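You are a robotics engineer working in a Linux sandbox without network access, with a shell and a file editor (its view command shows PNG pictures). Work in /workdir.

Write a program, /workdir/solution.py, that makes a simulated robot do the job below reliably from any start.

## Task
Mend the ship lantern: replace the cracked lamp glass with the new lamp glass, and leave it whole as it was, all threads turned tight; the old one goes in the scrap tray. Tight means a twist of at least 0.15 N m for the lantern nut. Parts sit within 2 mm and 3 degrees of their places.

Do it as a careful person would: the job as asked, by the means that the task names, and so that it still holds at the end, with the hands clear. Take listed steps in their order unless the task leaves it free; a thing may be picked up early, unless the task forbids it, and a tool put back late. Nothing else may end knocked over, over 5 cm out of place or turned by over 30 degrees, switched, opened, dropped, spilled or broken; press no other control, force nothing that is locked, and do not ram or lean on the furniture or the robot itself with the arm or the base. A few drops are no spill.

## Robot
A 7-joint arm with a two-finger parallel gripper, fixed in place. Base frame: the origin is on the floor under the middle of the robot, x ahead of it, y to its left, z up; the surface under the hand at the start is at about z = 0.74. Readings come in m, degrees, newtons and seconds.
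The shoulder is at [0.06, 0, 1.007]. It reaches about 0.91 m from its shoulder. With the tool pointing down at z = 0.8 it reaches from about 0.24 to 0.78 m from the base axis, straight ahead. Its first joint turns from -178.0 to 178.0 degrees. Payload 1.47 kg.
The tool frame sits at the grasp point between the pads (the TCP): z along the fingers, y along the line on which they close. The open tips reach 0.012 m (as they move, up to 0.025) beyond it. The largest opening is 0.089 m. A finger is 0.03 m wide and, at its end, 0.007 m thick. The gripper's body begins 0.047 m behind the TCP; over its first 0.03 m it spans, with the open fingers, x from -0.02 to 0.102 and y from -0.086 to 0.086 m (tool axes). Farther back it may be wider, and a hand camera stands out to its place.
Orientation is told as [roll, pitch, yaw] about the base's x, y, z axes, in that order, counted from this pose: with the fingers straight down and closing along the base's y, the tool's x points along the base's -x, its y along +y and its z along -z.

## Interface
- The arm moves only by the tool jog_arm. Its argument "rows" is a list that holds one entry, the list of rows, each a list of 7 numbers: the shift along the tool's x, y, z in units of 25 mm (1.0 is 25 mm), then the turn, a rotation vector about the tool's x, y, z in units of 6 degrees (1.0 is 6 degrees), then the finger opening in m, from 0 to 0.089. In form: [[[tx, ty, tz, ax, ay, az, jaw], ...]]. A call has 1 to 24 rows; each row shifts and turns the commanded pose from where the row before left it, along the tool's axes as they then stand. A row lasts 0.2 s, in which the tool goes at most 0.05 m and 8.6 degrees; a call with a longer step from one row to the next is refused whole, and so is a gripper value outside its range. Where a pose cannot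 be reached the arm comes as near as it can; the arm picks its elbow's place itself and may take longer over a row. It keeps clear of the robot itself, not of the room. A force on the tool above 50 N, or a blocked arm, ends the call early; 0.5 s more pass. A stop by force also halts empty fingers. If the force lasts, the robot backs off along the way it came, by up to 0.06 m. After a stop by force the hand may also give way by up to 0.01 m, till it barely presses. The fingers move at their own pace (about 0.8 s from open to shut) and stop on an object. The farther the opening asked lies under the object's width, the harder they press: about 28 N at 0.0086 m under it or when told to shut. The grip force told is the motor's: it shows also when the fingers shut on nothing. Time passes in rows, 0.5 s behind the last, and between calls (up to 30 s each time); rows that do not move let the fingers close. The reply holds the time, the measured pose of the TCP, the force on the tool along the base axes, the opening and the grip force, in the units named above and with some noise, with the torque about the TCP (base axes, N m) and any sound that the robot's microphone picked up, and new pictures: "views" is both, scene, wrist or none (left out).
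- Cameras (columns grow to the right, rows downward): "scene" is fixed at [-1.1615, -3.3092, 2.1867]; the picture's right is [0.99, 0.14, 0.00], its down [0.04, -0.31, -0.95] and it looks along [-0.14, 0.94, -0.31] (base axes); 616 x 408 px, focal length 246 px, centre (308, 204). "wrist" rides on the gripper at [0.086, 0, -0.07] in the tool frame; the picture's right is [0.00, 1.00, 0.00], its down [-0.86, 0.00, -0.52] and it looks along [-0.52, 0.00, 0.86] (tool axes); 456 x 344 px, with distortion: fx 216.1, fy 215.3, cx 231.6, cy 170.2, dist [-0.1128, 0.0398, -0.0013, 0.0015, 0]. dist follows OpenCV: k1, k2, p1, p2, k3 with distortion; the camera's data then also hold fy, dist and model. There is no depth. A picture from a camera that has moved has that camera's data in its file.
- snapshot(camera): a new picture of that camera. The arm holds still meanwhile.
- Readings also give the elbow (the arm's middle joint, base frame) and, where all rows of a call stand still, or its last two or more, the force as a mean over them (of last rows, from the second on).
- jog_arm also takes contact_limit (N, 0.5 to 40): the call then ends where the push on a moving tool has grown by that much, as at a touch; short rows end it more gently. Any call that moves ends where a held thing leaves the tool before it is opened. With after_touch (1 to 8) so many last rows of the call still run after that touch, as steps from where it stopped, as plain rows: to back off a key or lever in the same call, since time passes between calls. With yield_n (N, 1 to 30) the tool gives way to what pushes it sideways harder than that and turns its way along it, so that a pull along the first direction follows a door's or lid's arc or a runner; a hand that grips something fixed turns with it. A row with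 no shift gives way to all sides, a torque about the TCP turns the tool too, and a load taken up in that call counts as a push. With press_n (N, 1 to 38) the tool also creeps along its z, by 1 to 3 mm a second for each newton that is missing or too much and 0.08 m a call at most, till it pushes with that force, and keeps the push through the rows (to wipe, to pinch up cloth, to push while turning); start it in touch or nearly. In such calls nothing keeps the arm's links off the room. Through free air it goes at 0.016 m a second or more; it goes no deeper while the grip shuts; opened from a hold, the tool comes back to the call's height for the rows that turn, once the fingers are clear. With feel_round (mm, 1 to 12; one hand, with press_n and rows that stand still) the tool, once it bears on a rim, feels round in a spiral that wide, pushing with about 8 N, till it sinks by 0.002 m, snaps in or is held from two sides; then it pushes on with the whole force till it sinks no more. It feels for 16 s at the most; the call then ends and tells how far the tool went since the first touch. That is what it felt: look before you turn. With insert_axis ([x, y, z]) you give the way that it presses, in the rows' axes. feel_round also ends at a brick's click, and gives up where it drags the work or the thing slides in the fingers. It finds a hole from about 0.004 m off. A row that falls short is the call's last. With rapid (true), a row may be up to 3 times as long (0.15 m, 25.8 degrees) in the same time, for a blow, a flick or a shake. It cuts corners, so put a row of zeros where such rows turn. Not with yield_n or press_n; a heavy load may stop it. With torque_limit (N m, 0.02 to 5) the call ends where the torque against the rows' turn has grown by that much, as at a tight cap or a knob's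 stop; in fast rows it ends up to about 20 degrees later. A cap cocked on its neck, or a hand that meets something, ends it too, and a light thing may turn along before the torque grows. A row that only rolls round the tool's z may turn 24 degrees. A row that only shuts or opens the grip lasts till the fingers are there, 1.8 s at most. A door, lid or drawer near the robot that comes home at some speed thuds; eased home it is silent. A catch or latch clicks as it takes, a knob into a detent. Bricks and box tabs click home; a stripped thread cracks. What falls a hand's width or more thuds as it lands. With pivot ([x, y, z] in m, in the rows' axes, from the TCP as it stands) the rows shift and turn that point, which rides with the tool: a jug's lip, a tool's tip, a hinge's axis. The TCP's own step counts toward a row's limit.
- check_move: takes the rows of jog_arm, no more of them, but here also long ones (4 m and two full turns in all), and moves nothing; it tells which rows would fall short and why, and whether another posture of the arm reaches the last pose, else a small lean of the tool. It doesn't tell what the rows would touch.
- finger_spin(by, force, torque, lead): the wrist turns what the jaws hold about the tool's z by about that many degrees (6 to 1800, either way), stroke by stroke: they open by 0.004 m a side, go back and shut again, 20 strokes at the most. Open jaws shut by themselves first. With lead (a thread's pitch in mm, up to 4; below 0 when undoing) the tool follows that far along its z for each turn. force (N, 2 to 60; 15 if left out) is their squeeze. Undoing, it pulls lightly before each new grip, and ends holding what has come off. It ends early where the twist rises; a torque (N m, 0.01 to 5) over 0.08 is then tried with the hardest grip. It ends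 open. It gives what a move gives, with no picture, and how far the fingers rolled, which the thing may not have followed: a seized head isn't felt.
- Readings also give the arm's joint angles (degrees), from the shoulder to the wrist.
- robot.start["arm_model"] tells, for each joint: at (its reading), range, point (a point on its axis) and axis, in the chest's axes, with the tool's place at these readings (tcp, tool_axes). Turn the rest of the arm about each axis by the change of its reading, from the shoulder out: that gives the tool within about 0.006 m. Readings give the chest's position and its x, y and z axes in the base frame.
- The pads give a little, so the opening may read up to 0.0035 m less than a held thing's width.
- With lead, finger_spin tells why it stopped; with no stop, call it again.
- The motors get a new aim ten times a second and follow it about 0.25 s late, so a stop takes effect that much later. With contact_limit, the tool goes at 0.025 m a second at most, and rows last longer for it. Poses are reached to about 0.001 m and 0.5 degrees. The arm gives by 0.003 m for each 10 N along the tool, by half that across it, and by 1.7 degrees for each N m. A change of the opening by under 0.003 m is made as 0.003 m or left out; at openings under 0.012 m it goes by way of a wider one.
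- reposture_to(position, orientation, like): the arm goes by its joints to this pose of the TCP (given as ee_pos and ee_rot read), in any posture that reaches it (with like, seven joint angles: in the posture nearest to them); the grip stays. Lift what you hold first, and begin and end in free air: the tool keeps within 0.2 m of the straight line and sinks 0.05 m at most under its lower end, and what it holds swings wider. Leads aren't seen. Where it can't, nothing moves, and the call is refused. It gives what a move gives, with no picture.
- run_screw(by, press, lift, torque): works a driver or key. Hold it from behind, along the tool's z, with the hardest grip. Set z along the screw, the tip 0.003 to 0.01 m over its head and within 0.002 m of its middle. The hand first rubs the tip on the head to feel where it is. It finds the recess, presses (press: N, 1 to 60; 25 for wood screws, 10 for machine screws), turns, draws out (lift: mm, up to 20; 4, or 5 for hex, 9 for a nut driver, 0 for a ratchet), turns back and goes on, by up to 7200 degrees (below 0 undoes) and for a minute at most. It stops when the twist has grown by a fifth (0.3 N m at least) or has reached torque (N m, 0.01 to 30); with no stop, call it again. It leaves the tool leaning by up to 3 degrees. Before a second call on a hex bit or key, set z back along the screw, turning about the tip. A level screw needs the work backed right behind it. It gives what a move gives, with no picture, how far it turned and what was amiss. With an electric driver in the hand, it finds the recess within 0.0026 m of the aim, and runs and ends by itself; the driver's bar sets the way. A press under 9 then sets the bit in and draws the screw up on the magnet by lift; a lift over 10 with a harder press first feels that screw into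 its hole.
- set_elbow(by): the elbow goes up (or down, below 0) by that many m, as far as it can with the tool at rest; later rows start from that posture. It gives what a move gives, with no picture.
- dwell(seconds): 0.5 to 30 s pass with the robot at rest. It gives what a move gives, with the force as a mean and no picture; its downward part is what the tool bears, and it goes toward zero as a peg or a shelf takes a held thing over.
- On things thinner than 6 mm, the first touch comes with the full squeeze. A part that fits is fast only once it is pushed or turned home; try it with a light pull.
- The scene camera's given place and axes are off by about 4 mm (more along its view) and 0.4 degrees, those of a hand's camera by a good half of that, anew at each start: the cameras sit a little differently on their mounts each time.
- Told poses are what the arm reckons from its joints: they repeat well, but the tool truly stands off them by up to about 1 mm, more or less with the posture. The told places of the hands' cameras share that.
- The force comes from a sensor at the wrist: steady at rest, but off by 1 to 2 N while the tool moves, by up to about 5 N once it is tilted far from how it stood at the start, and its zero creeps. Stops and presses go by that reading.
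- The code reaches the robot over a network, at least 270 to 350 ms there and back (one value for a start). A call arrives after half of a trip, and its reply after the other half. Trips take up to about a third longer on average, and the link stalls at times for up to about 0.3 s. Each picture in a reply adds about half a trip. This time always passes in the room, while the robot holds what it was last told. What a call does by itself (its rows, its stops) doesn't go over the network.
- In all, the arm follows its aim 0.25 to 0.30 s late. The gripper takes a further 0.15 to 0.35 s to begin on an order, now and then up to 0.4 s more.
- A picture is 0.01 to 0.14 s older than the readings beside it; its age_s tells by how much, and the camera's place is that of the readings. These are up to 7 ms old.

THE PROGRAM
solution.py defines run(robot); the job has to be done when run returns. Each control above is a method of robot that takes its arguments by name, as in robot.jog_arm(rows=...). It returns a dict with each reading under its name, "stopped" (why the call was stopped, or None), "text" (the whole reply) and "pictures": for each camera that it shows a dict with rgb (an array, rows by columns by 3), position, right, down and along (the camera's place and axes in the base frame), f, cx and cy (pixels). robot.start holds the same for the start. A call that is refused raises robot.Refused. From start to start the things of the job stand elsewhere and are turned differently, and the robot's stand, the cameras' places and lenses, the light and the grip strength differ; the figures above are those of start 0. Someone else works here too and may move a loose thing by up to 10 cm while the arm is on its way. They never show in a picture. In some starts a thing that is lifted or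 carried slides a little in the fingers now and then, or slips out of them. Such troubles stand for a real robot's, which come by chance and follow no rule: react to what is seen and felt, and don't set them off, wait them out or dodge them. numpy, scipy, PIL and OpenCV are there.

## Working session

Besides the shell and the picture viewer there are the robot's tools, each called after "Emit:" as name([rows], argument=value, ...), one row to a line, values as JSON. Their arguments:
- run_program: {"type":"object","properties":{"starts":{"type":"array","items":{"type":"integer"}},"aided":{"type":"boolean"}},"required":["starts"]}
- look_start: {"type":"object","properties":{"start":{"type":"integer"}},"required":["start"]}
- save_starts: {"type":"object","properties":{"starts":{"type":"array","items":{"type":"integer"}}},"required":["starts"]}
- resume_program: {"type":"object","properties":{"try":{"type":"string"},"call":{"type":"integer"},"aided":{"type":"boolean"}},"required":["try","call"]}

Start 0 reads:
time: 0.0
ee_pos: [0.2343, -0.4212, 1.1224]
ee_rot: [0.0, 0.0, 0.0]
force: [-0.1, 0.1, 0.0]
moment: [-0.02, -0.01, 0.0]
grip_width: 0.0888
finger_force: 0.0
joint angles: [-66.3, -3.4, -1.2, 95.3, -0.1, 88.1, 112.6]
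elbow: [0.073, -0.0321, 1.3029]
chest position: [0.0, -0.0, 1.007]
chest axes: [[1.0, -0.0002, 0.0], [0.0002, 1.0, 0.0], [0.0, 0.0, 1.0]]
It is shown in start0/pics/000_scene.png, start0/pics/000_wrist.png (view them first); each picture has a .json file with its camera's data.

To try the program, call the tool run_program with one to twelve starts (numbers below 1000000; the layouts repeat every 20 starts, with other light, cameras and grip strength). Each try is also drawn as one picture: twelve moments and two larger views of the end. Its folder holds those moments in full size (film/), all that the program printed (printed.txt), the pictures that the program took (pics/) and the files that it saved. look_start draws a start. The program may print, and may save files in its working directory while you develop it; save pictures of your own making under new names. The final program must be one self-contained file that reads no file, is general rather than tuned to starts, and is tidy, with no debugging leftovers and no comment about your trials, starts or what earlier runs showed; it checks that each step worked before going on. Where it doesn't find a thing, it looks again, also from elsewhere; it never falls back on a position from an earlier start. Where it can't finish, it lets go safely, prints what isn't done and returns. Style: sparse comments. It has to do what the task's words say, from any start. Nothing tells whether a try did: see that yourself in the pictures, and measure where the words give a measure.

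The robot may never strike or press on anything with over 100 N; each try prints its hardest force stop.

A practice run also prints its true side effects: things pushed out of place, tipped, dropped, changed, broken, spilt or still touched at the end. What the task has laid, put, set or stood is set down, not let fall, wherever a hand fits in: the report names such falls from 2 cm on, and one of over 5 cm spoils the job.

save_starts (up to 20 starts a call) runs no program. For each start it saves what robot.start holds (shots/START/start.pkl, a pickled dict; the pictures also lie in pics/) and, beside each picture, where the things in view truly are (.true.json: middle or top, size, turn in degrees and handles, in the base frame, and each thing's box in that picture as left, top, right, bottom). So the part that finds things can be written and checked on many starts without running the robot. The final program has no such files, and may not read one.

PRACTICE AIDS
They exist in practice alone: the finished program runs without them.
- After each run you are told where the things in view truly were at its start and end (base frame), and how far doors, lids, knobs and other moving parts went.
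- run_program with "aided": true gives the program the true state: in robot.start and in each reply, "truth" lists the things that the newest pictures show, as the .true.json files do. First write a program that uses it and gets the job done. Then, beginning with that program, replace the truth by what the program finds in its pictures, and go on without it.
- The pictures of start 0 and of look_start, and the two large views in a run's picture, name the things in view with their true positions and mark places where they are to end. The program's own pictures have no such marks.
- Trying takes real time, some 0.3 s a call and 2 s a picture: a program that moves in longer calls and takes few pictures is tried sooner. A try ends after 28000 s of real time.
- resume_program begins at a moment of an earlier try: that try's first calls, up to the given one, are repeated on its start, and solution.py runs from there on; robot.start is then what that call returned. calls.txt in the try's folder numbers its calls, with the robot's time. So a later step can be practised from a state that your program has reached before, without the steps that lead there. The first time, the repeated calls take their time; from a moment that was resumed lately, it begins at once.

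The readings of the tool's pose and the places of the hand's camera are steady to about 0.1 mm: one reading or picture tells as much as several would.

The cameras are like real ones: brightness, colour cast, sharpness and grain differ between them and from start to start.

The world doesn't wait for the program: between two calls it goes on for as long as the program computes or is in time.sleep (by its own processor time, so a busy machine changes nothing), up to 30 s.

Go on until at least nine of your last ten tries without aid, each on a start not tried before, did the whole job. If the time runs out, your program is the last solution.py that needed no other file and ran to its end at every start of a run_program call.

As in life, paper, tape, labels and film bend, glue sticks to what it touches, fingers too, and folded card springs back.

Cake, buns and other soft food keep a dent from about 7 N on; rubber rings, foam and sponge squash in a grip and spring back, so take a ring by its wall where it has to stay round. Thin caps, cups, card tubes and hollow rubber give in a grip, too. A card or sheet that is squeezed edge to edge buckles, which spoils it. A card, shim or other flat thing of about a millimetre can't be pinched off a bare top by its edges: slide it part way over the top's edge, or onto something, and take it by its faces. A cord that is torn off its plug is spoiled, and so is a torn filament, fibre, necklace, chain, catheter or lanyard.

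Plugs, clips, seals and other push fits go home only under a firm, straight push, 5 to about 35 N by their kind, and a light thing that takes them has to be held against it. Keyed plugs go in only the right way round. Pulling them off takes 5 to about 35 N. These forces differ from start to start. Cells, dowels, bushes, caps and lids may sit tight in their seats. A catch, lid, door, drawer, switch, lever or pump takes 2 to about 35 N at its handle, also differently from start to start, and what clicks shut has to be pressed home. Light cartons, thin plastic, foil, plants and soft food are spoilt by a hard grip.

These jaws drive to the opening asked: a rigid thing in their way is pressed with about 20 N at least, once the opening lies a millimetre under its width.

```bash
cd /workdir; ls -laR . | head -50; cat start0/pics/*.json; nproc; free -g; python3 -c "import cv2, scipy, numpy; print(cv2.__version__, scipy.__version__, numpy.__version__)"
```

```text
.:
total 16
drwxr-xr-x  4 agent agent 4096 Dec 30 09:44 .
drwxr-xr-x 22 root  root  4096 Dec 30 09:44 ..
drwxr-xr-x  2 agent agent 4096 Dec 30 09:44 pics
drwxr-xr-x  3 agent agent 4096 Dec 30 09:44 start0

./pics:
total 8
drwxr-xr-x 2 agent agent 4096 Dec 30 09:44 .
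drwxr-xr-x 4 agent agent 4096 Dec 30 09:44 ..

./start0:
total 12
drwxr-xr-x 3 agent agent 4096 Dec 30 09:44 .
drwxr-xr-x 4 agent agent 4096 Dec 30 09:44 ..
drwxr-xr-x 2 agent agent 4096 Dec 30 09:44 pics

./start0/pics:
total 628
drwxr-xr-x 2 agent agent   4096 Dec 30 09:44 .
drwxr-xr-x 3 agent agent   4096 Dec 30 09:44 ..
-rw-r--r-- 1 agent agent    198 Jan  1  1970 000_scene.json
-rw-r--r-- 1 agent agent 401727 Jan  1  1970 000_scene.png
-rw-r--r-- 1 agent agent    277 Jan  1  1970 000_wrist.json
-rw-r--r-- 1 agent agent 217241 Jan  1  1970 000_wrist.png
{"position": [-1.1615, -3.3092, 2.1867], "right": [0.9897, 0.1433, 0.0], "down": [0.0442, -0.3052, -0.9513], "along": [-0.1363, 0.9414, -0.3084], "f": 245.7, "cx": 308.0, "cy": 204.0, "age_s": 0.08}{"position": [0.1493, -0.4198, 1.1918], "right": [-0.0003, 1.0, -0.0018], "down": [0.8561, 0.0012, 0.5167], "along": [0.5167, -0.0014, -0.8561], "f": 216.1, "cx": 231.6, "cy": 170.2, "fy": 215.3, "dist": [-0.1128, 0.0398, -0.0013, 0.0015, 0], "model": "radial", "age_s": 0.101}2
               total        used        free      shared  buff/cache   available
Mem:               3           0           3           0           0           3
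Swap:              0           0           0
4.12.0 1.16.1 2.3.5
```

View /workdir/start0/pics/000_scene.png

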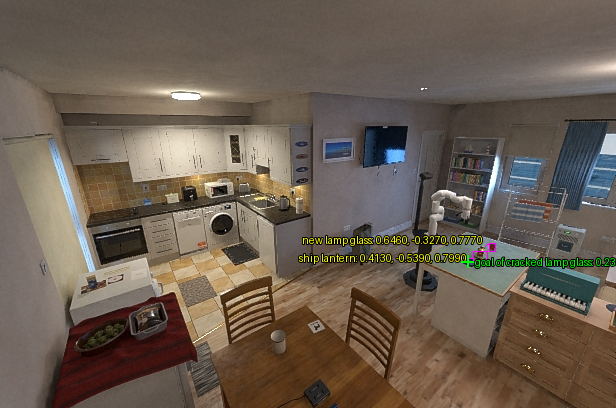

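View /workdir/start0/pics/000_wrist.png

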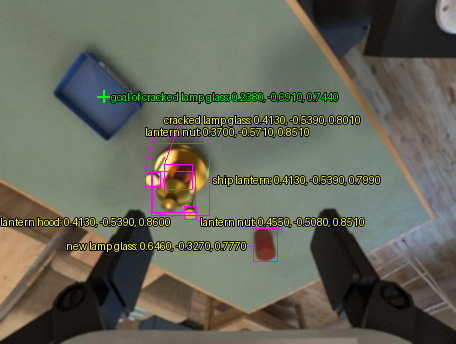

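Emit:
save_starts(starts=[0,1,2,3,4,5,6,7,8,9,10,11,12,13,14,15,16,17,18,19])

```text
shots/0: start.pkl, pics/000_scene.true.json, pics/000_wrist.true.json
shots/1: start.pkl, pics/000_scene.true.json, pics/000_wrist.true.json
shots/2: start.pkl, pics/000_scene.true.json, pics/000_wrist.true.json
shots/3: start.pkl, pics/000_scene.true.json, pics/000_wrist.true.json
shots/4: start.pkl, pics/000_scene.true.json, pics/000_wrist.true.json
shots/5: start.pkl, pics/000_scene.true.json, pics/000_wrist.true.json
shots/6: start.pkl, pics/000_scene.true.json, pics/000_wrist.true.json
shots/7: start.pkl, pics/000_scene.true.json, pics/000_wrist.true.json
shots/8: start.pkl, pics/000_scene.true.json, pics/000_wrist.true.json
shots/9: start.pkl, pics/000_scene.true.json, pics/000_wrist.true.json
shots/10: start.pkl, pics/000_scene.true.json, pics/000_wrist.true.json
shots/11: start.pkl, pics/000_scene.true.json, pics/000_wrist.true.json
shots/12: start.pkl, pics/000_scene.true.json, pics/000_wrist.true.json
shots/13: start.pkl, pics/000_scene.true.json, pics/000_wrist.true.json
shots/14: start.pkl, pics/000_scene.true.json, pics/000_wrist.true.json
shots/15: start.pkl, pics/000_scene.true.json, pics/000_wrist.true.json
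shots/16: start.pkl, pics/000_scene.true.json, pics/000_wrist.true.json
shots/17: start.pkl, pics/000_scene.true.json, pics/000_wrist.true.json
shots/18: start.pkl, pics/000_scene.true.json, pics/000_wrist.true.json
shots/19: start.pkl, pics/000_scene.true.json, pics/000_wrist.true.json
```

```bash
cd /workdir; ls -R shots/0; cat shots/0/pics/000_wrist.true.json; echo; cat shots/0/pics/000_scene.true.json; echo; python3 -c "
import pickle
d=pickle.load(open('shots/0/start.pkl','rb'))
for k,v in d.items():
    if k=='pictures':
        for c,p in v.items(): print(c,{a:(b.shape if a=='rgb' else b) for a,b in p.items()})
    else: print(k,v)
"
```

```text
shots/0:
pics
start.pkl

shots/0/pics:
000_scene.json
000_scene.png
000_scene.true.json
000_wrist.json
000_wrist.png
000_wrist.true.json
{"time_s": 0.0, "things": [{"name": "ship lantern", "centre": [0.413, -0.539, 0.799], "size": [0.132, 0.132, 0.118], "yaw": -143.0, "tilt": 0, "foot_top_z": [0.74, 0.858], "box": [151, 143, 209, 215]}, {"name": "new lamp glass", "centre": [0.646, -0.327, 0.777], "size": [0.056, 0.056, 0.075], "yaw": 20.0, "tilt": 0, "foot_top_z": [0.74, 0.815], "box": [253, 228, 277, 261]}, {"name": "lantern hood", "centre": [0.413, -0.539, 0.86], "size": [0.124, 0.07, 0.053], "yaw": -143.0, "tilt": 0, "foot_top_z": [0.833, 0.886], "box": [152, 171, 195, 212]}, {"name": "lantern nut", "centre": [0.455, -0.508, 0.851], "size": [0.025, 0.025, 0.014], "yaw": -143.0, "tilt": 0, "foot_top_z": [0.844, 0.858], "box": [184, 206, 196, 219]}, {"name": "lantern nut", "centre": [0.37, -0.571, 0.851], "size": [0.025, 0.025, 0.014], "yaw": -143.0, "tilt": 0, "foot_top_z": [0.844, 0.858], "box": [145, 172, 160, 186]}, {"name": "cracked lamp glass", "centre": [0.413, -0.539, 0.801], "size": [0.056, 0.056, 0.075], "yaw":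 -143.0, "tilt": 0, "foot_top_z": [0.764, 0.839], "box": [164, 164, 192, 189]}, {"name": "scrap tray", "top": [0.238, -0.691, 0.744], "size": [0.134, 0.114], "yaw": -141.0}]}
{"time_s": 0.0, "things": [{"name": "ship lantern", "centre": [0.413, -0.539, 0.799], "size": [0.132, 0.132, 0.118], "yaw": -143.0, "tilt": 0, "foot_top_z": [0.74, 0.858], "box": [473, 251, 487, 260]}, {"name": "new lamp glass", "centre": [0.646, -0.327, 0.777], "size": [0.056, 0.056, 0.075], "yaw": 20.0, "tilt": 0, "foot_top_z": [0.74, 0.815], "box": [489, 243, 495, 251]}, {"name": "lantern hood", "centre": [0.413, -0.539, 0.86], "size": [0.124, 0.07, 0.053], "yaw": -143.0, "tilt": 0, "foot_top_z": [0.833, 0.886]}, {"name": "lantern nut", "centre": [0.455, -0.508, 0.851], "size": [0.025, 0.025, 0.014], "yaw": -143.0, "tilt": 0, "foot_top_z": [0.844, 0.858]}, {"name": "lantern nut", "centre": [0.37, -0.571, 0.851], "size": [0.025, 0.025, 0.014], "yaw": -143.0, "tilt": 0, "foot_top_z": [0.844, 0.858]}, {"name": "cracked lamp glass", "centre": [0.413, -0.539, 0.801], "size": [0.056, 0.056, 0.075], "yaw": -143.0, "tilt": 0, "foot_top_z": [0.764, 0.839]}, {"name": "scrap tray", "top": [0.238, -0.691, 0.744], "size": [0.134, 0.114], "yaw": -141.0}]}
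stopped None
text time: 0.0
ee_pos: [0.2343, -0.4212, 1.1224]
ee_rot: [0.0, 0.0, 0.0]
force: [-0.1, 0.1, 0.0]
moment: [-0.02, -0.01, 0.0]
grip_width: 0.0888
finger_force: 0.0
joint angles: [-66.3, -3.4, -1.2, 95.3, -0.1, 88.1, 112.6]
elbow: [0.073, -0.0321, 1.3029]
chest position: [0.0, -0.0, 1.007]
chest axes: [[1.0, -0.0002, 0.0], [0.0002, 1.0, 0.0], [0.0, 0.0, 1.0]]
time 0.0
ee_pos [0.2343, -0.4212, 1.1224]
ee_rot [0.0, 0.0, 0.0]
force [-0.1, 0.1, 0.0]
moment [-0.02, -0.01, 0.0]
grip_width 0.0888
finger_force 0.0
joint angles [-66.3, -3.4, -1.2, 95.3, -0.1, 88.1, 112.6]
elbow [0.073, -0.0321, 1.3029]
chest position [0.0, -0.0, 1.007]
chest axes [[1.0, -0.0002, 0.0], [0.0002, 1.0, 0.0], [0.0, 0.0, 1.0]]
scene {'position': array([-1.1615, -3.3092,  2.1867]), 'right': array([0.9897, 0.1433, 0.    ]), 'down': array([ 0.0442, -0.3052, -0.9513]), 'along': array([-0.1363,  0.9414, -0.3084]), 'f': 245.7, 'cx': 308.0, 'cy': 204.0, 'age_s': 0.08, 'rgb': (408, 616, 3)}
wrist {'position': array([ 0.1493, -0.4198,  1.1918]), 'right': array([-3.0e-04,  1.0e+00, -1.8e-03]), 'down': array([0.8561, 0.0012, 0.5167]), 'along': array([ 0.5167, -0.0014, -0.8561]), 'f': 216.1, 'cx': 231.6, 'cy': 170.2, 'fy': 215.3, 'dist': array([-0.1128,  0.0398, -0.0013,  0.0015,  0.    ]), 'model': 'radial', 'age_s': 0.101, 'rgb': (344, 456, 3)}
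arm_model {'at': [-66.27, -3.44, -1.18, 95.27, -0.07, 88.13, 112.58], 'range': [[-175.0, 175.0], [-116.0, 118.0], [-175.0, 175.0], [-3.0, 181.0], [-175.0, 175.0], [-95.0, 178.0], [-175.0, 175.0]], 'point': [[0.06, 0.0, 0.0], [0.06, 0.0, 0.0], [0.0529, 0.0161, 0.2925], [0.073, -0.0323, 0.2956], [0.2052, -0.3508, 0.3621], [0.2052, -0.3508, 0.3621], [0.2344, -0.421, 0.2652]], 'axis': [[0.0, 0.0, 1.0], [0.9154, 0.4025, 0.0], [-0.0241, 0.0549, 0.9982], [0.9235, 0.3836, 0.0012], [0.3834, -0.923, -0.032], [0.9235, 0.3836, 0.0], [0.0002, -0.0006, -1.0]], 'slides': [False, False, False, False, False, False, False], 'tcp': [0.2344, -0.4211, 0.1154], 'tool_axes': [[-1.0, 0.0004, -0.0002], [0.0004, 1.0, -0.0006], [0.0002, -0.0006, -1.0]]}
```

```bash
cd /workdir; mkdir -p my; python3 -c "
import pickle,cv2,numpy as np
ims=[]
for s in range(20):
    d=pickle.load(open(f'shots/{s}/start.pkl','rb'))
    im=d['pictures']['wrist']['rgb'][:,:,::-1].copy()
    cv2.putText(im,str(s),(5,25),0,0.9,(0,255,255),2)
    ims.append(im); print(s,im.shape,d['ee_pos'],d['ee_rot'],d['pictures']['scene']['position'],d['pictures']['scene']['rgb'].shape)
for k in range(2):
    a=ims[k*10:k*10+10]+[ims[0]*0]*2
    cv2.imwrite(f'my/m{k}.png',np.vstack([np.hstack(a[i*4:i*4+4]) for i in range(3)]))
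"
```

```text
0 (344, 456, 3) [0.2343, -0.4212, 1.1224] [0.0, 0.0, 0.0] [-1.1615 -3.3092  2.1867] (408, 616, 3)
1 (344, 456, 3) [0.4545, -0.0473, 1.0552] [-0.1, -0.1, -0.1] [ 1.027  -0.4304  2.2021] (408, 616, 3)
2 (344, 456, 3) [0.0143, -0.484, 1.0553] [0.0, 0.1, 0.0] [-1.251  -3.6546  2.2235] (408, 616, 3)
3 (344, 456, 3) [0.3426, -0.3112, 1.1142] [0.0, 0.0, 0.0] [ 0.0503 -0.4996  1.4946] (408, 616, 3)
4 (344, 456, 3) [-0.0106, -0.5079, 1.0739] [0.0, 0.0, 0.0] [ 0.106 -2.561  2.264] (408, 616, 3)
5 (344, 456, 3) [0.2626, -0.2766, 1.0275] [0.1, -0.1, 0.0] [-1.5739 -3.3906  2.1747] (408, 616, 3)
6 (344, 456, 3) [0.375, -0.1143, 1.078] [0.0, 0.1, 0.0] [-0.8654 -4.0188  2.2857] (408, 616, 3)
7 (344, 456, 3) [0.1678, -0.4452, 1.0286] [0.1, -0.1, -0.1] [ 0.2208 -0.6492  1.3328] (408, 616, 3)
8 (344, 456, 3) [0.3536, -0.2866, 1.1025] [0.0, 0.2, 0.1] [-1.0732 -3.6648  2.1816] (408, 616, 3)
9 (344, 456, 3) [-0.0634, -0.4785, 1.0269] [-0.1, 0.1, 0.0] [ 0.3996 -0.6496  1.3346] (408, 616, 3)
10 (344, 456, 3) [0.4639, -0.229, 1.0231] [0.0, 0.0, 0.0] [ 0.2205 -0.6498  1.4945] (408, 616, 3)
11 (344, 456, 3) [0.1982, -0.4344, 1.0645] [0.0, 0.0, 0.0] [-0.3127 -3.335   1.9982] (408, 616, 3)
12 (344, 456, 3) [0.1984, -0.3027, 1.0685] [0.0, -0.1, 0.0] [ 0.9974 -0.5725  2.2628] (408, 616, 3)
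13 (344, 456, 3) [0.1607, -0.4176, 1.0273] [0.0, 0.0, 0.0] [ 0.2204 -0.6498  1.3345] (408, 616, 3)
14 (344, 456, 3) [0.4037, -0.2541, 1.0928] [-0.1, -0.1, 0.1] [ 0.8197 -1.3455  2.3171] (408, 616, 3)
15 (344, 456, 3) [0.3596, -0.2912, 1.119] [0.0, 0.0, 0.0] [-0.6155 -3.4576  2.1825] (408, 616, 3)
16 (344, 456, 3) [0.0187, -0.3567, 1.0188] [0.0, 0.0, 0.0] [0.9988 0.2275 2.3156] (408, 616, 3)
17 (344, 456, 3) [0.3891, -0.0439, 1.1135] [-0.1, 0.2, -0.1] [-1.1076 -3.2569  2.2896] (408, 616, 3)
18 (344, 456, 3) [0.3831, -0.2418, 1.1012] [-0.1, 0.0, 0.1] [ 0.0507 -0.5     1.3347] (408, 616, 3)
19 (344, 456, 3) [-0.0037, -0.4686, 1.0584] [0.0, 0.0, -0.1] [-1.6511 -3.4162  2.0357] (408, 616, 3)
```

View /workdir/my/m0.png

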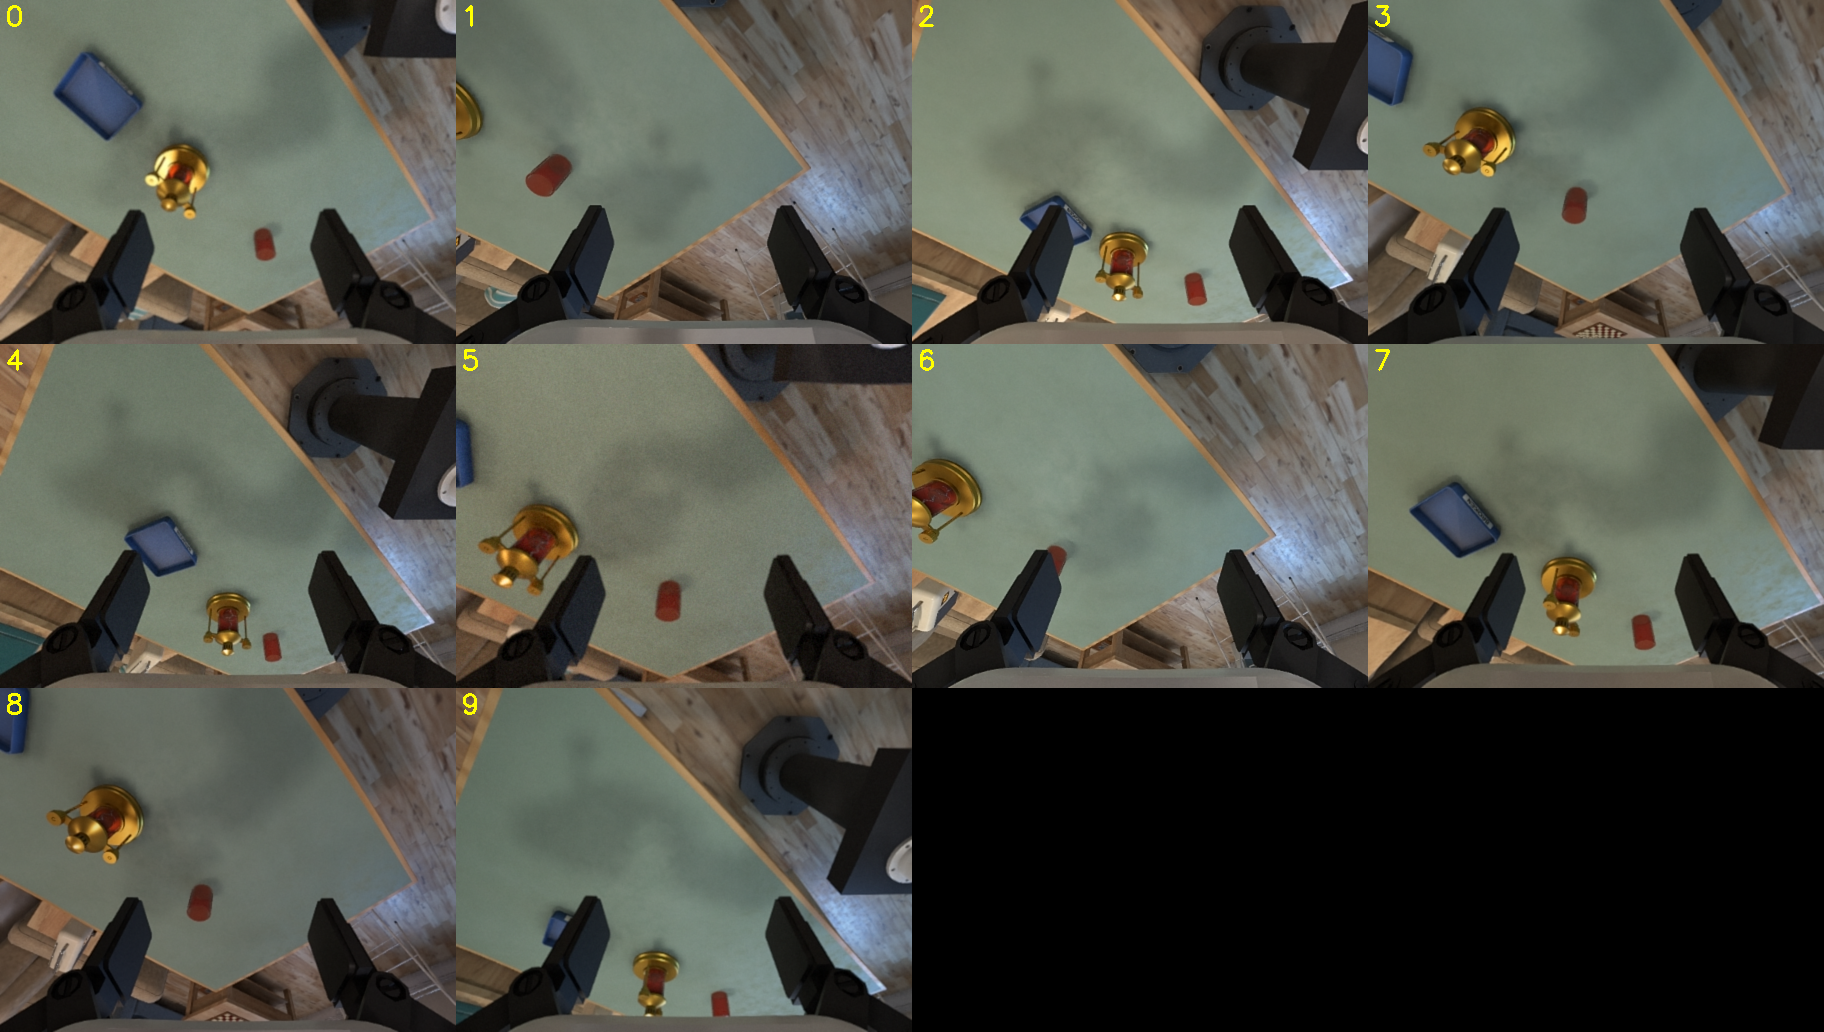

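View /workdir/my/m1.png

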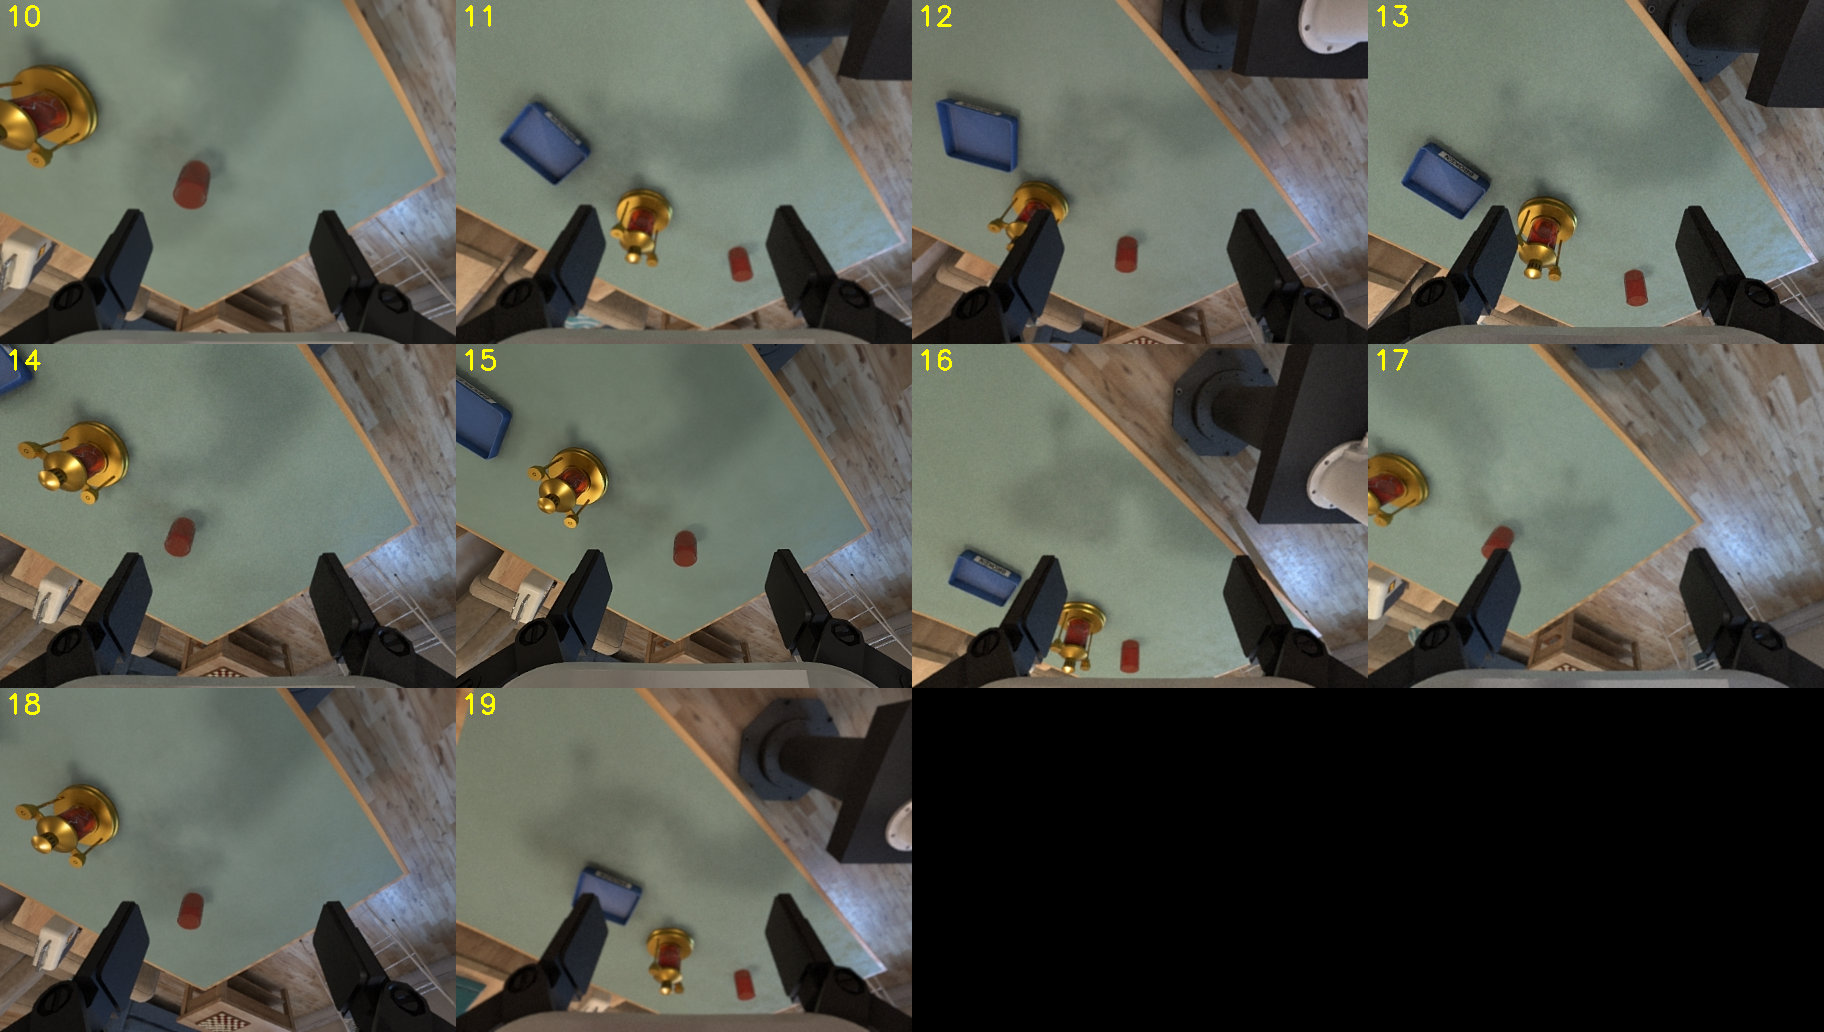

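```bash
cd /workdir; python3 -c "
import json
for s in range(20):
    T={}
    t=json.load(open(f'shots/{s}/pics/000_wrist.true.json'))['things']
    u=json.load(open(f'shots/{s}/pics/000_scene.true.json'))['things']
    print('--',s,len(t),len(u))
    for x in (t if len(t)>=len(u) else u): print('  ',x['name'],x.get('centre',x.get('top')),x['size'],x['yaw'],x.get('foot_top_z'),{k:v for k,v in x.items() if k not in ('name','centre','top','size','yaw','foot_top_z','box','tilt')} or '')
"
```

```text
-- 0 7 7
   ship lantern [0.413, -0.539, 0.799] [0.132, 0.132, 0.118] -143.0 [0.74, 0.858] 
   new lamp glass [0.646, -0.327, 0.777] [0.056, 0.056, 0.075] 20.0 [0.74, 0.815] 
   lantern hood [0.413, -0.539, 0.86] [0.124, 0.07, 0.053] -143.0 [0.833, 0.886] 
   lantern nut [0.455, -0.508, 0.851] [0.025, 0.025, 0.014] -143.0 [0.844, 0.858] 
   lantern nut [0.37, -0.571, 0.851] [0.025, 0.025, 0.014] -143.0 [0.844, 0.858] 
   cracked lamp glass [0.413, -0.539, 0.801] [0.056, 0.056, 0.075] -143.0 [0.764, 0.839] 
   scrap tray [0.238, -0.691, 0.744] [0.134, 0.114] -141.0 None 
-- 1 4 4
   ship lantern [0.459, -0.513, 0.799] [0.132, 0.132, 0.118] -151.0 [0.74, 0.858] 
   new lamp glass [0.592, -0.326, 0.777] [0.056, 0.056, 0.075] 22.0 [0.74, 0.815] 
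   lantern hood [0.459, -0.513, 0.86] [0.124, 0.07, 0.053] -151.0 [0.833, 0.886] 
   scrap tray [0.26, -0.7, 0.744] [0.134, 0.114] -98.0 None 
-- 2 7 7
   ship lantern [0.412, -0.546, 0.799] [0.132, 0.132, 0.118] -130.0 [0.74, 0.858] 
   new lamp glass [0.558, -0.338, 0.777] [0.056, 0.056, 0.075] 64.0 [0.74, 0.815] 
   lantern hood [0.412, -0.546, 0.86] [0.124, 0.07, 0.053] -130.0 [0.833, 0.886] 
   lantern nut [0.446, -0.505, 0.851] [0.025, 0.025, 0.014] -130.0 [0.844, 0.858] 
   lantern nut [0.378, -0.586, 0.851] [0.025, 0.025, 0.014] -130.0 [0.844, 0.858] 
   cracked lamp glass [0.412, -0.546, 0.801] [0.056, 0.056, 0.075] -130.0 [0.764, 0.839] 
   scrap tray [0.315, -0.705, 0.744] [0.134, 0.114] -151.0 None 
-- 3 7 7
   ship lantern [0.436, -0.564, 0.799] [0.132, 0.132, 0.118] -113.0 [0.74, 0.858] 
   new lamp glass [0.603, -0.371, 0.777] [0.056, 0.056, 0.075] 43.0 [0.74, 0.815] 
   lantern hood [0.436, -0.564, 0.86] [0.124, 0.07, 0.053] -113.0 [0.833, 0.886] 
   lantern nut [0.457, -0.515, 0.851] [0.025, 0.025, 0.014] -113.0 [0.844, 0.858] 
   lantern nut [0.415, -0.613, 0.851] [0.025, 0.025, 0.014] -113.0 [0.844, 0.858] 
   cracked lamp glass [0.436, -0.564, 0.801] [0.056, 0.056, 0.075] -113.0 [0.764, 0.839] 
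   scrap tray [0.27, -0.756, 0.744] [0.134, 0.114] -127.0 None 
-- 4 8 8
   ship lantern [0.475, -0.515, 0.799] [0.132, 0.132, 0.118] -109.0 [0.74, 0.858] 
   new lamp glass [0.657, -0.368, 0.777] [0.056, 0.056, 0.075] 59.0 [0.74, 0.815] 
   lantern hood [0.475, -0.515, 0.86] [0.124, 0.07, 0.053] -109.0 [0.833, 0.886] 
   lantern nut [0.493, -0.465, 0.851] [0.025, 0.025, 0.014] -109.0 [0.844, 0.858] 
   lantern nut [0.457, -0.565, 0.851] [0.025, 0.025, 0.014] -109.0 [0.844, 0.858] 
   cracked lamp glass [0.475, -0.515, 0.801] [0.056, 0.056, 0.075] -109.0 [0.764, 0.839] 
   scrap tray [0.237, -0.67, 0.744] [0.134, 0.114] -156.0 None 
   scrap tray [0.237, -0.67, 0.754] [0.14, 0.12, 0.028] -156.0 [0.74, 0.768] 
-- 5 7 7
   ship lantern [0.43, -0.568, 0.799] [0.132, 0.132, 0.118] -159.0 [0.74, 0.858] 
   new lamp glass [0.602, -0.319, 0.777] [0.056, 0.056, 0.075] 55.0 [0.74, 0.815] 
   lantern hood [0.43, -0.568, 0.86] [0.124, 0.07, 0.053] -159.0 [0.833, 0.886] 
   lantern nut [0.479, -0.549, 0.851] [0.025, 0.025, 0.014] -159.0 [0.844, 0.858] 
   lantern nut [0.38, -0.587, 0.851] [0.025, 0.025, 0.014] -159.0 [0.844, 0.858] 
   cracked lamp glass [0.43, -0.568, 0.801] [0.056, 0.056, 0.075] -159.0 [0.764, 0.839] 
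   scrap tray [0.238, -0.717, 0.744] [0.134, 0.114] -115.0 None 
-- 6 6 6
   ship lantern [0.469, -0.531, 0.799] [0.132, 0.132, 0.118] -161.0 [0.74, 0.858] 
   new lamp glass [0.655, -0.332, 0.777] [0.056, 0.056, 0.075] 36.0 [0.74, 0.815] 
   lantern hood [0.469, -0.531, 0.86] [0.124, 0.07, 0.053] -161.0 [0.833, 0.886] 
   lantern nut [0.519, -0.514, 0.851] [0.025, 0.025, 0.014] -161.0 [0.844, 0.858] 
   cracked lamp glass [0.469, -0.531, 0.801] [0.056, 0.056, 0.075] -161.0 [0.764, 0.839] 
   scrap tray [0.26, -0.625, 0.744] [0.134, 0.114] -117.0 None 
-- 7 8 8
   ship lantern [0.473, -0.519, 0.799] [0.132, 0.132, 0.118] -159.0 [0.74, 0.858] 
   new lamp glass [0.657, -0.325, 0.777] [0.056, 0.056, 0.075] 55.0 [0.74, 0.815] 
   lantern hood [0.473, -0.519, 0.86] [0.124, 0.07, 0.053] -159.0 [0.833, 0.886] 
   lantern nut [0.522, -0.499, 0.851] [0.025, 0.025, 0.014] -159.0 [0.844, 0.858] 
   lantern nut [0.424, -0.538, 0.851] [0.025, 0.025, 0.014] -159.0 [0.844, 0.858] 
   cracked lamp glass [0.473, -0.519, 0.801] [0.056, 0.056, 0.075] -159.0 [0.764, 0.839] 
   scrap tray [0.309, -0.734, 0.744] [0.134, 0.114] -154.0 None 
   scrap tray [0.309, -0.734, 0.754] [0.14, 0.12, 0.028] -154.0 [0.74, 0.768] 
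-- 8 7 7
   ship lantern [0.421, -0.539, 0.799] [0.132, 0.132, 0.118] -134.0 [0.74, 0.858] 
   new lamp glass [0.633, -0.361, 0.777] [0.056, 0.056, 0.075] 40.0 [0.74, 0.815] 
   lantern hood [0.421, -0.539, 0.86] [0.124, 0.07, 0.053] -134.0 [0.833, 0.886] 
   lantern nut [0.458, -0.501, 0.851] [0.025, 0.025, 0.014] -134.0 [0.844, 0.858] 
   lantern nut [0.384, -0.577, 0.851] [0.025, 0.025, 0.014] -134.0 [0.844, 0.858] 
   cracked lamp glass [0.421, -0.539, 0.801] [0.056, 0.056, 0.075] -134.0 [0.764, 0.839] 
   scrap tray [0.208, -0.712, 0.744] [0.134, 0.114] -124.0 None 
-- 9 7 7
   ship lantern [0.423, -0.567, 0.799] [0.132, 0.132, 0.118] -167.0 [0.74, 0.858] 
   new lamp glass [0.606, -0.371, 0.777] [0.056, 0.056, 0.075] 50.0 [0.74, 0.815] 
   lantern hood [0.423, -0.567, 0.86] [0.124, 0.07, 0.053] -167.0 [0.833, 0.886] 
   lantern nut [0.475, -0.555, 0.851] [0.025, 0.025, 0.014] -167.0 [0.844, 0.858] 
   lantern nut [0.371, -0.579, 0.851] [0.025, 0.025, 0.014] -167.0 [0.844, 0.858] 
   cracked lamp glass [0.423, -0.567, 0.801] [0.056, 0.056, 0.075] -167.0 [0.764, 0.839] 
   scrap tray [0.293, -0.761, 0.744] [0.134, 0.114] -122.0 None 
-- 10 7 7
   ship lantern [0.463, -0.523, 0.799] [0.132, 0.132, 0.118] -143.0 [0.74, 0.858] 
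   new lamp glass [0.595, -0.297, 0.777] [0.056, 0.056, 0.075] 11.0 [0.74, 0.815] 
   lantern hood [0.463, -0.523, 0.86] [0.124, 0.07, 0.053] -143.0 [0.833, 0.886] 
   lantern nut [0.505, -0.491, 0.851] [0.025, 0.025, 0.014] -143.0 [0.844, 0.858] 
   lantern nut [0.42, -0.554, 0.851] [0.025, 0.025, 0.014] -143.0 [0.844, 0.858] 
   cracked lamp glass [0.463, -0.523, 0.801] [0.056, 0.056, 0.075] -143.0 [0.764, 0.839] 
   scrap tray [0.257, -0.654, 0.744] [0.134, 0.114] -142.0 None 
-- 11 8 8
   ship lantern [0.467, -0.536, 0.799] [0.132, 0.132, 0.118] -147.0 [0.74, 0.858] 
   new lamp glass [0.628, -0.291, 0.777] [0.056, 0.056, 0.075] 33.0 [0.74, 0.815] 
   lantern hood [0.467, -0.536, 0.86] [0.124, 0.07, 0.053] -147.0 [0.833, 0.886] 
   lantern nut [0.511, -0.507, 0.851] [0.025, 0.025, 0.014] -147.0 [0.844, 0.858] 
   lantern nut [0.422, -0.565, 0.851] [0.025, 0.025, 0.014] -147.0 [0.844, 0.858] 
   cracked lamp glass [0.467, -0.536, 0.801] [0.056, 0.056, 0.075] -147.0 [0.764, 0.839] 
   scrap tray [0.289, -0.717, 0.744] [0.134, 0.114] -142.0 None 
   scrap tray [0.289, -0.717, 0.754] [0.14, 0.12, 0.028] -142.0 [0.74, 0.768] 
-- 12 6 6
   ship lantern [0.447, -0.551, 0.799] [0.132, 0.132, 0.118] -127.0 [0.74, 0.858] 
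   new lamp glass [0.587, -0.349, 0.777] [0.056, 0.056, 0.075] 77.0 [0.74, 0.815] 
   lantern hood [0.447, -0.551, 0.86] [0.124, 0.07, 0.053] -127.0 [0.833, 0.886] 
   lantern nut [0.415, -0.594, 0.851] [0.025, 0.025, 0.014] -127.0 [0.844, 0.858] 
   cracked lamp glass [0.447, -0.551, 0.801] [0.056, 0.056, 0.075] -127.0 [0.764, 0.839] 
   scrap tray [0.269, -0.628, 0.744] [0.134, 0.114] -108.0 None 
-- 13 8 8
   ship lantern [0.419, -0.533, 0.799] [0.132, 0.132, 0.118] -147.0 [0.74, 0.858] 
   new lamp glass [0.639, -0.32, 0.777] [0.056, 0.056, 0.075] 24.0 [0.74, 0.815] 
   lantern hood [0.419, -0.533, 0.86] [0.124, 0.07, 0.053] -147.0 [0.833, 0.886] 
   lantern nut [0.463, -0.504, 0.851] [0.025, 0.025, 0.014] -147.0 [0.844, 0.858] 
   lantern nut [0.375, -0.562, 0.851] [0.025, 0.025, 0.014] -147.0 [0.844, 0.858] 
   cracked lamp glass [0.419, -0.533, 0.801] [0.056, 0.056, 0.075] -147.0 [0.764, 0.839] 
   scrap tray [0.315, -0.727, 0.744] [0.134, 0.114] -135.0 None 
   scrap tray [0.315, -0.727, 0.754] [0.14, 0.12, 0.028] -135.0 [0.74, 0.768] 
-- 14 7 7
   ship lantern [0.431, -0.525, 0.799] [0.132, 0.132, 0.118] -138.0 [0.74, 0.858] 
   new lamp glass [0.608, -0.365, 0.777] [0.056, 0.056, 0.075] 18.0 [0.74, 0.815] 
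   lantern hood [0.431, -0.525, 0.86] [0.124, 0.07, 0.053] -138.0 [0.833, 0.886] 
   lantern nut [0.47, -0.49, 0.851] [0.025, 0.025, 0.014] -138.0 [0.844, 0.858] 
   lantern nut [0.392, -0.561, 0.851] [0.025, 0.025, 0.014] -138.0 [0.844, 0.858] 
   cracked lamp glass [0.431, -0.525, 0.801] [0.056, 0.056, 0.075] -138.0 [0.764, 0.839] 
   scrap tray [0.25, -0.675, 0.744] [0.134, 0.114] -159.0 None 
-- 15 7 7
   ship lantern [0.445, -0.536, 0.799] [0.132, 0.132, 0.118] -160.0 [0.74, 0.858] 
   new lamp glass [0.623, -0.298, 0.777] [0.056, 0.056, 0.075] 17.0 [0.74, 0.815] 
   lantern hood [0.445, -0.536, 0.86] [0.124, 0.07, 0.053] -160.0 [0.833, 0.886] 
   lantern nut [0.494, -0.517, 0.851] [0.025, 0.025, 0.014] -160.0 [0.844, 0.858] 
   lantern nut [0.395, -0.554, 0.851] [0.025, 0.025, 0.014] -160.0 [0.844, 0.858] 
   cracked lamp glass [0.445, -0.536, 0.801] [0.056, 0.056, 0.075] -160.0 [0.764, 0.839] 
   scrap tray [0.306, -0.734, 0.744] [0.134, 0.114] -131.0 None 
-- 16 7 7
   ship lantern [0.466, -0.528, 0.799] [0.132, 0.132, 0.118] -151.0 [0.74, 0.858] 
   new lamp glass [0.618, -0.4, 0.777] [0.056, 0.056, 0.075] 67.0 [0.74, 0.815] 
   lantern hood [0.466, -0.528, 0.86] [0.124, 0.07, 0.053] -151.0 [0.833, 0.886] 
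   lantern nut [0.513, -0.503, 0.851] [0.025, 0.025, 0.014] -151.0 [0.844, 0.858] 
   lantern nut [0.42, -0.554, 0.851] [0.025, 0.025, 0.014] -151.0 [0.844, 0.858] 
   cracked lamp glass [0.466, -0.528, 0.801] [0.056, 0.056, 0.075] -151.0 [0.764, 0.839] 
   scrap tray [0.316, -0.737, 0.744] [0.134, 0.114] -129.0 None 
-- 17 6 6
   ship lantern [0.48, -0.513, 0.799] [0.132, 0.132, 0.118] -140.0 [0.74, 0.858] 
   new lamp glass [0.636, -0.294, 0.777] [0.056, 0.056, 0.075] 38.0 [0.74, 0.815] 
   lantern hood [0.48, -0.513, 0.86] [0.124, 0.07, 0.053] -140.0 [0.833, 0.886] 
   lantern nut [0.521, -0.478, 0.851] [0.025, 0.025, 0.014] -140.0 [0.844, 0.858] 
   cracked lamp glass [0.48, -0.513, 0.801] [0.056, 0.056, 0.075] -140.0 [0.764, 0.839] 
   scrap tray [0.249, -0.667, 0.744] [0.134, 0.114] -172.0 None 
-- 18 7 7
   ship lantern [0.446, -0.545, 0.799] [0.132, 0.132, 0.118] -150.0 [0.74, 0.858] 
   new lamp glass [0.683, -0.341, 0.777] [0.056, 0.056, 0.075] 50.0 [0.74, 0.815] 
   lantern hood [0.446, -0.545, 0.86] [0.124, 0.07, 0.053] -150.0 [0.833, 0.886] 
   lantern nut [0.492, -0.519, 0.851] [0.025, 0.025, 0.014] -150.0 [0.844, 0.858] 
   lantern nut [0.4, -0.572, 0.851] [0.025, 0.025, 0.014] -150.0 [0.844, 0.858] 
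   cracked lamp glass [0.446, -0.545, 0.801] [0.056, 0.056, 0.075] -150.0 [0.764, 0.839] 
   scrap tray [0.225, -0.72, 0.744] [0.134, 0.114] -104.0 None 
-- 19 8 8
   ship lantern [0.428, -0.52, 0.799] [0.132, 0.132, 0.118] -149.0 [0.74, 0.858] 
   new lamp glass [0.596, -0.292, 0.777] [0.056, 0.056, 0.075] 30.0 [0.74, 0.815] 
   lantern hood [0.428, -0.52, 0.86] [0.124, 0.07, 0.053] -149.0 [0.833, 0.886] 
   lantern nut [0.473, -0.492, 0.851] [0.025, 0.025, 0.014] -149.0 [0.844, 0.858] 
   lantern nut [0.383, -0.547, 0.851] [0.025, 0.025, 0.014] -149.0 [0.844, 0.858] 
   cracked lamp glass [0.428, -0.52, 0.801] [0.056, 0.056, 0.075] -149.0 [0.764, 0.839] 
   scrap tray [0.249, -0.66, 0.744] [0.134, 0.114] -118.0 None 
   scrap tray [0.249, -0.66, 0.754] [0.14, 0.12, 0.028] -118.0 [0.74, 0.768] 
```

```bash
cd /workdir; cat > base.py <<'EOF'
import numpy as np, cv2, pickle
from scipy.spatial.transform import Rotation as Rot
R0=np.diag([-1.,1.,-1.])
def pose_of(r):
    return np.array(r['ee_pos'],float), Rot.from_euler('xyz',r['ee_rot'],degrees=True).as_matrix()@R0
def down(yaw,pitch=0.):
    return Rot.from_euler('z',yaw,degrees=True).as_matrix()@Rot.from_euler('y',pitch,degrees=True).as_matrix()@R0
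class Arm:
    def __init__(s,robot):
        s.robot=robot; s.r=robot.start; s.jaw=0.089; s.log=[]
        s.truth=robot.start.get('truth')
    def pose(s): return pose_of(s.r)
    def rec(s,r,tag=''):
        s.r=r
        print(tag,'t',r['time'],r['ee_pos'],r['ee_rot'],'F',r['force'],'M',r['moment'],'w',r['grip_width'],r['finger_force'],'J',r['joint angles'],'STOP' if r['stopped'] else '',r['stopped'] or '')
        if r.get('pictures'):
            s.log.append(dict(tag=tag,pics=r['pictures'],pos=r['ee_pos'],rot=r['ee_rot'],truth=r.get('truth'),w=r['grip_width']))
            pickle.dump(s.log,open('log.pkl','wb'))
        return r
    def jog(s,rows,tag='',**k):
        k.setdefault('views','none')
        return s.rec(s.robot.jog_arm(rows=[[[float(x) for x in r] for r in rows]],**k),tag)
    def rows_to(s,p,R,step=0.04,turn=8.,jaw=None):
        p0,Ra=s.pose()
        if R is None: R=Ra
        rv=Rot.from_matrix(Ra.T@R).as_rotvec()
        ang=np.degrees(np.linalg.norm(rv))
        n=max(1,int(np.ceil(np.linalg.norm(p-p0)/step)),int(np.ceil(ang/turn)))
        rows=[];Rc=Ra
        if jaw is not None: s.jaw=jaw
        for i in range(n):
            rows.append([*(Rc.T@(p-p0)/n/0.025),*(np.degrees(rv)/n/6),s.jaw])
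            Rc=Rc@Rot.from_rotvec(rv/n).as_matrix()
        return rows
    def move(s,p,R=None,step=0.04,turn=8.,jaw=None,tag='move',**k):
        rows=s.rows_to(np.array(p,float),R,step,turn,jaw)
        for i in range(0,len(rows),24):
            r=s.jog(rows[i:i+24],tag,**k)
            if r['stopped']: break
        return r
    def snap(s,tag='snap',cam='wrist'):
        r=s.robot.snapshot(camera=cam)
        if 'ee_pos' not in r:
            print('snap keys',list(r)); r={**s.r,**r}
        return s.rec(r,tag)
    def grip(s,w,tag='grip'):
        s.jaw=w
        return s.jog([[0,0,0,0,0,0,w]],tag)
def thing(tr,name,i=0):
    if isinstance(tr,dict): tr=tr['things']
    return [t for t in tr if t['name']==name][i]
EOF
cat base.py > solution.py; cat >> solution.py <<'EOF'
def run(robot):
    a=Arm(robot)
    print(a.truth)
    L=thing(a.truth,'ship lantern'); c=np.array(L['centre']); ly=L['yaw']
    az=np.degrees(np.arctan2(c[1],c[0]))
    def view(target,yaw,pitch,dist,tag):
        R=down(yaw,pitch)
        al=R@np.array([-0.52,0,0.856]); 
        dn=R@np.array([-0.856,0,-0.52])
        cam=target-al*dist+dn*dist*0.25
        p=cam-R@np.array([0.086,0,-0.07])
        p0,_=a.pose()
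        a.move([p0[0],p0[1],max(p0[2],1.0)])
        a.move([p[0],p[1],max(p[2],1.0)],R)
        a.move(p,R)
        r=a.snap(tag)
        print(r['text'])
    t=np.array([c[0],c[1],0.84])
    view(t,az,0,0.25,'a')
    view(t,az,0,0.17,'b')
    view(t,az,25,0.17,'c')
    view(t,az+60,0,0.17,'d')
    view(t,az-60,0,0.17,'e')
    t=np.array([c[0],c[1],0.81])
    view(t,az,-30,0.2,'f')
    G=thing(a.truth,'new lamp glass'); g=np.array(G['centre'])
    view(g,np.degrees(np.arctan2(g[1],g[0])),0,0.16,'g')
    T=np.array(thing(a.truth,'scrap tray')['top'])
    view(T,np.degrees(np.arctan2(T[1],T[0])),0,0.2,'h')
EOF
```

```text
(no output)
```

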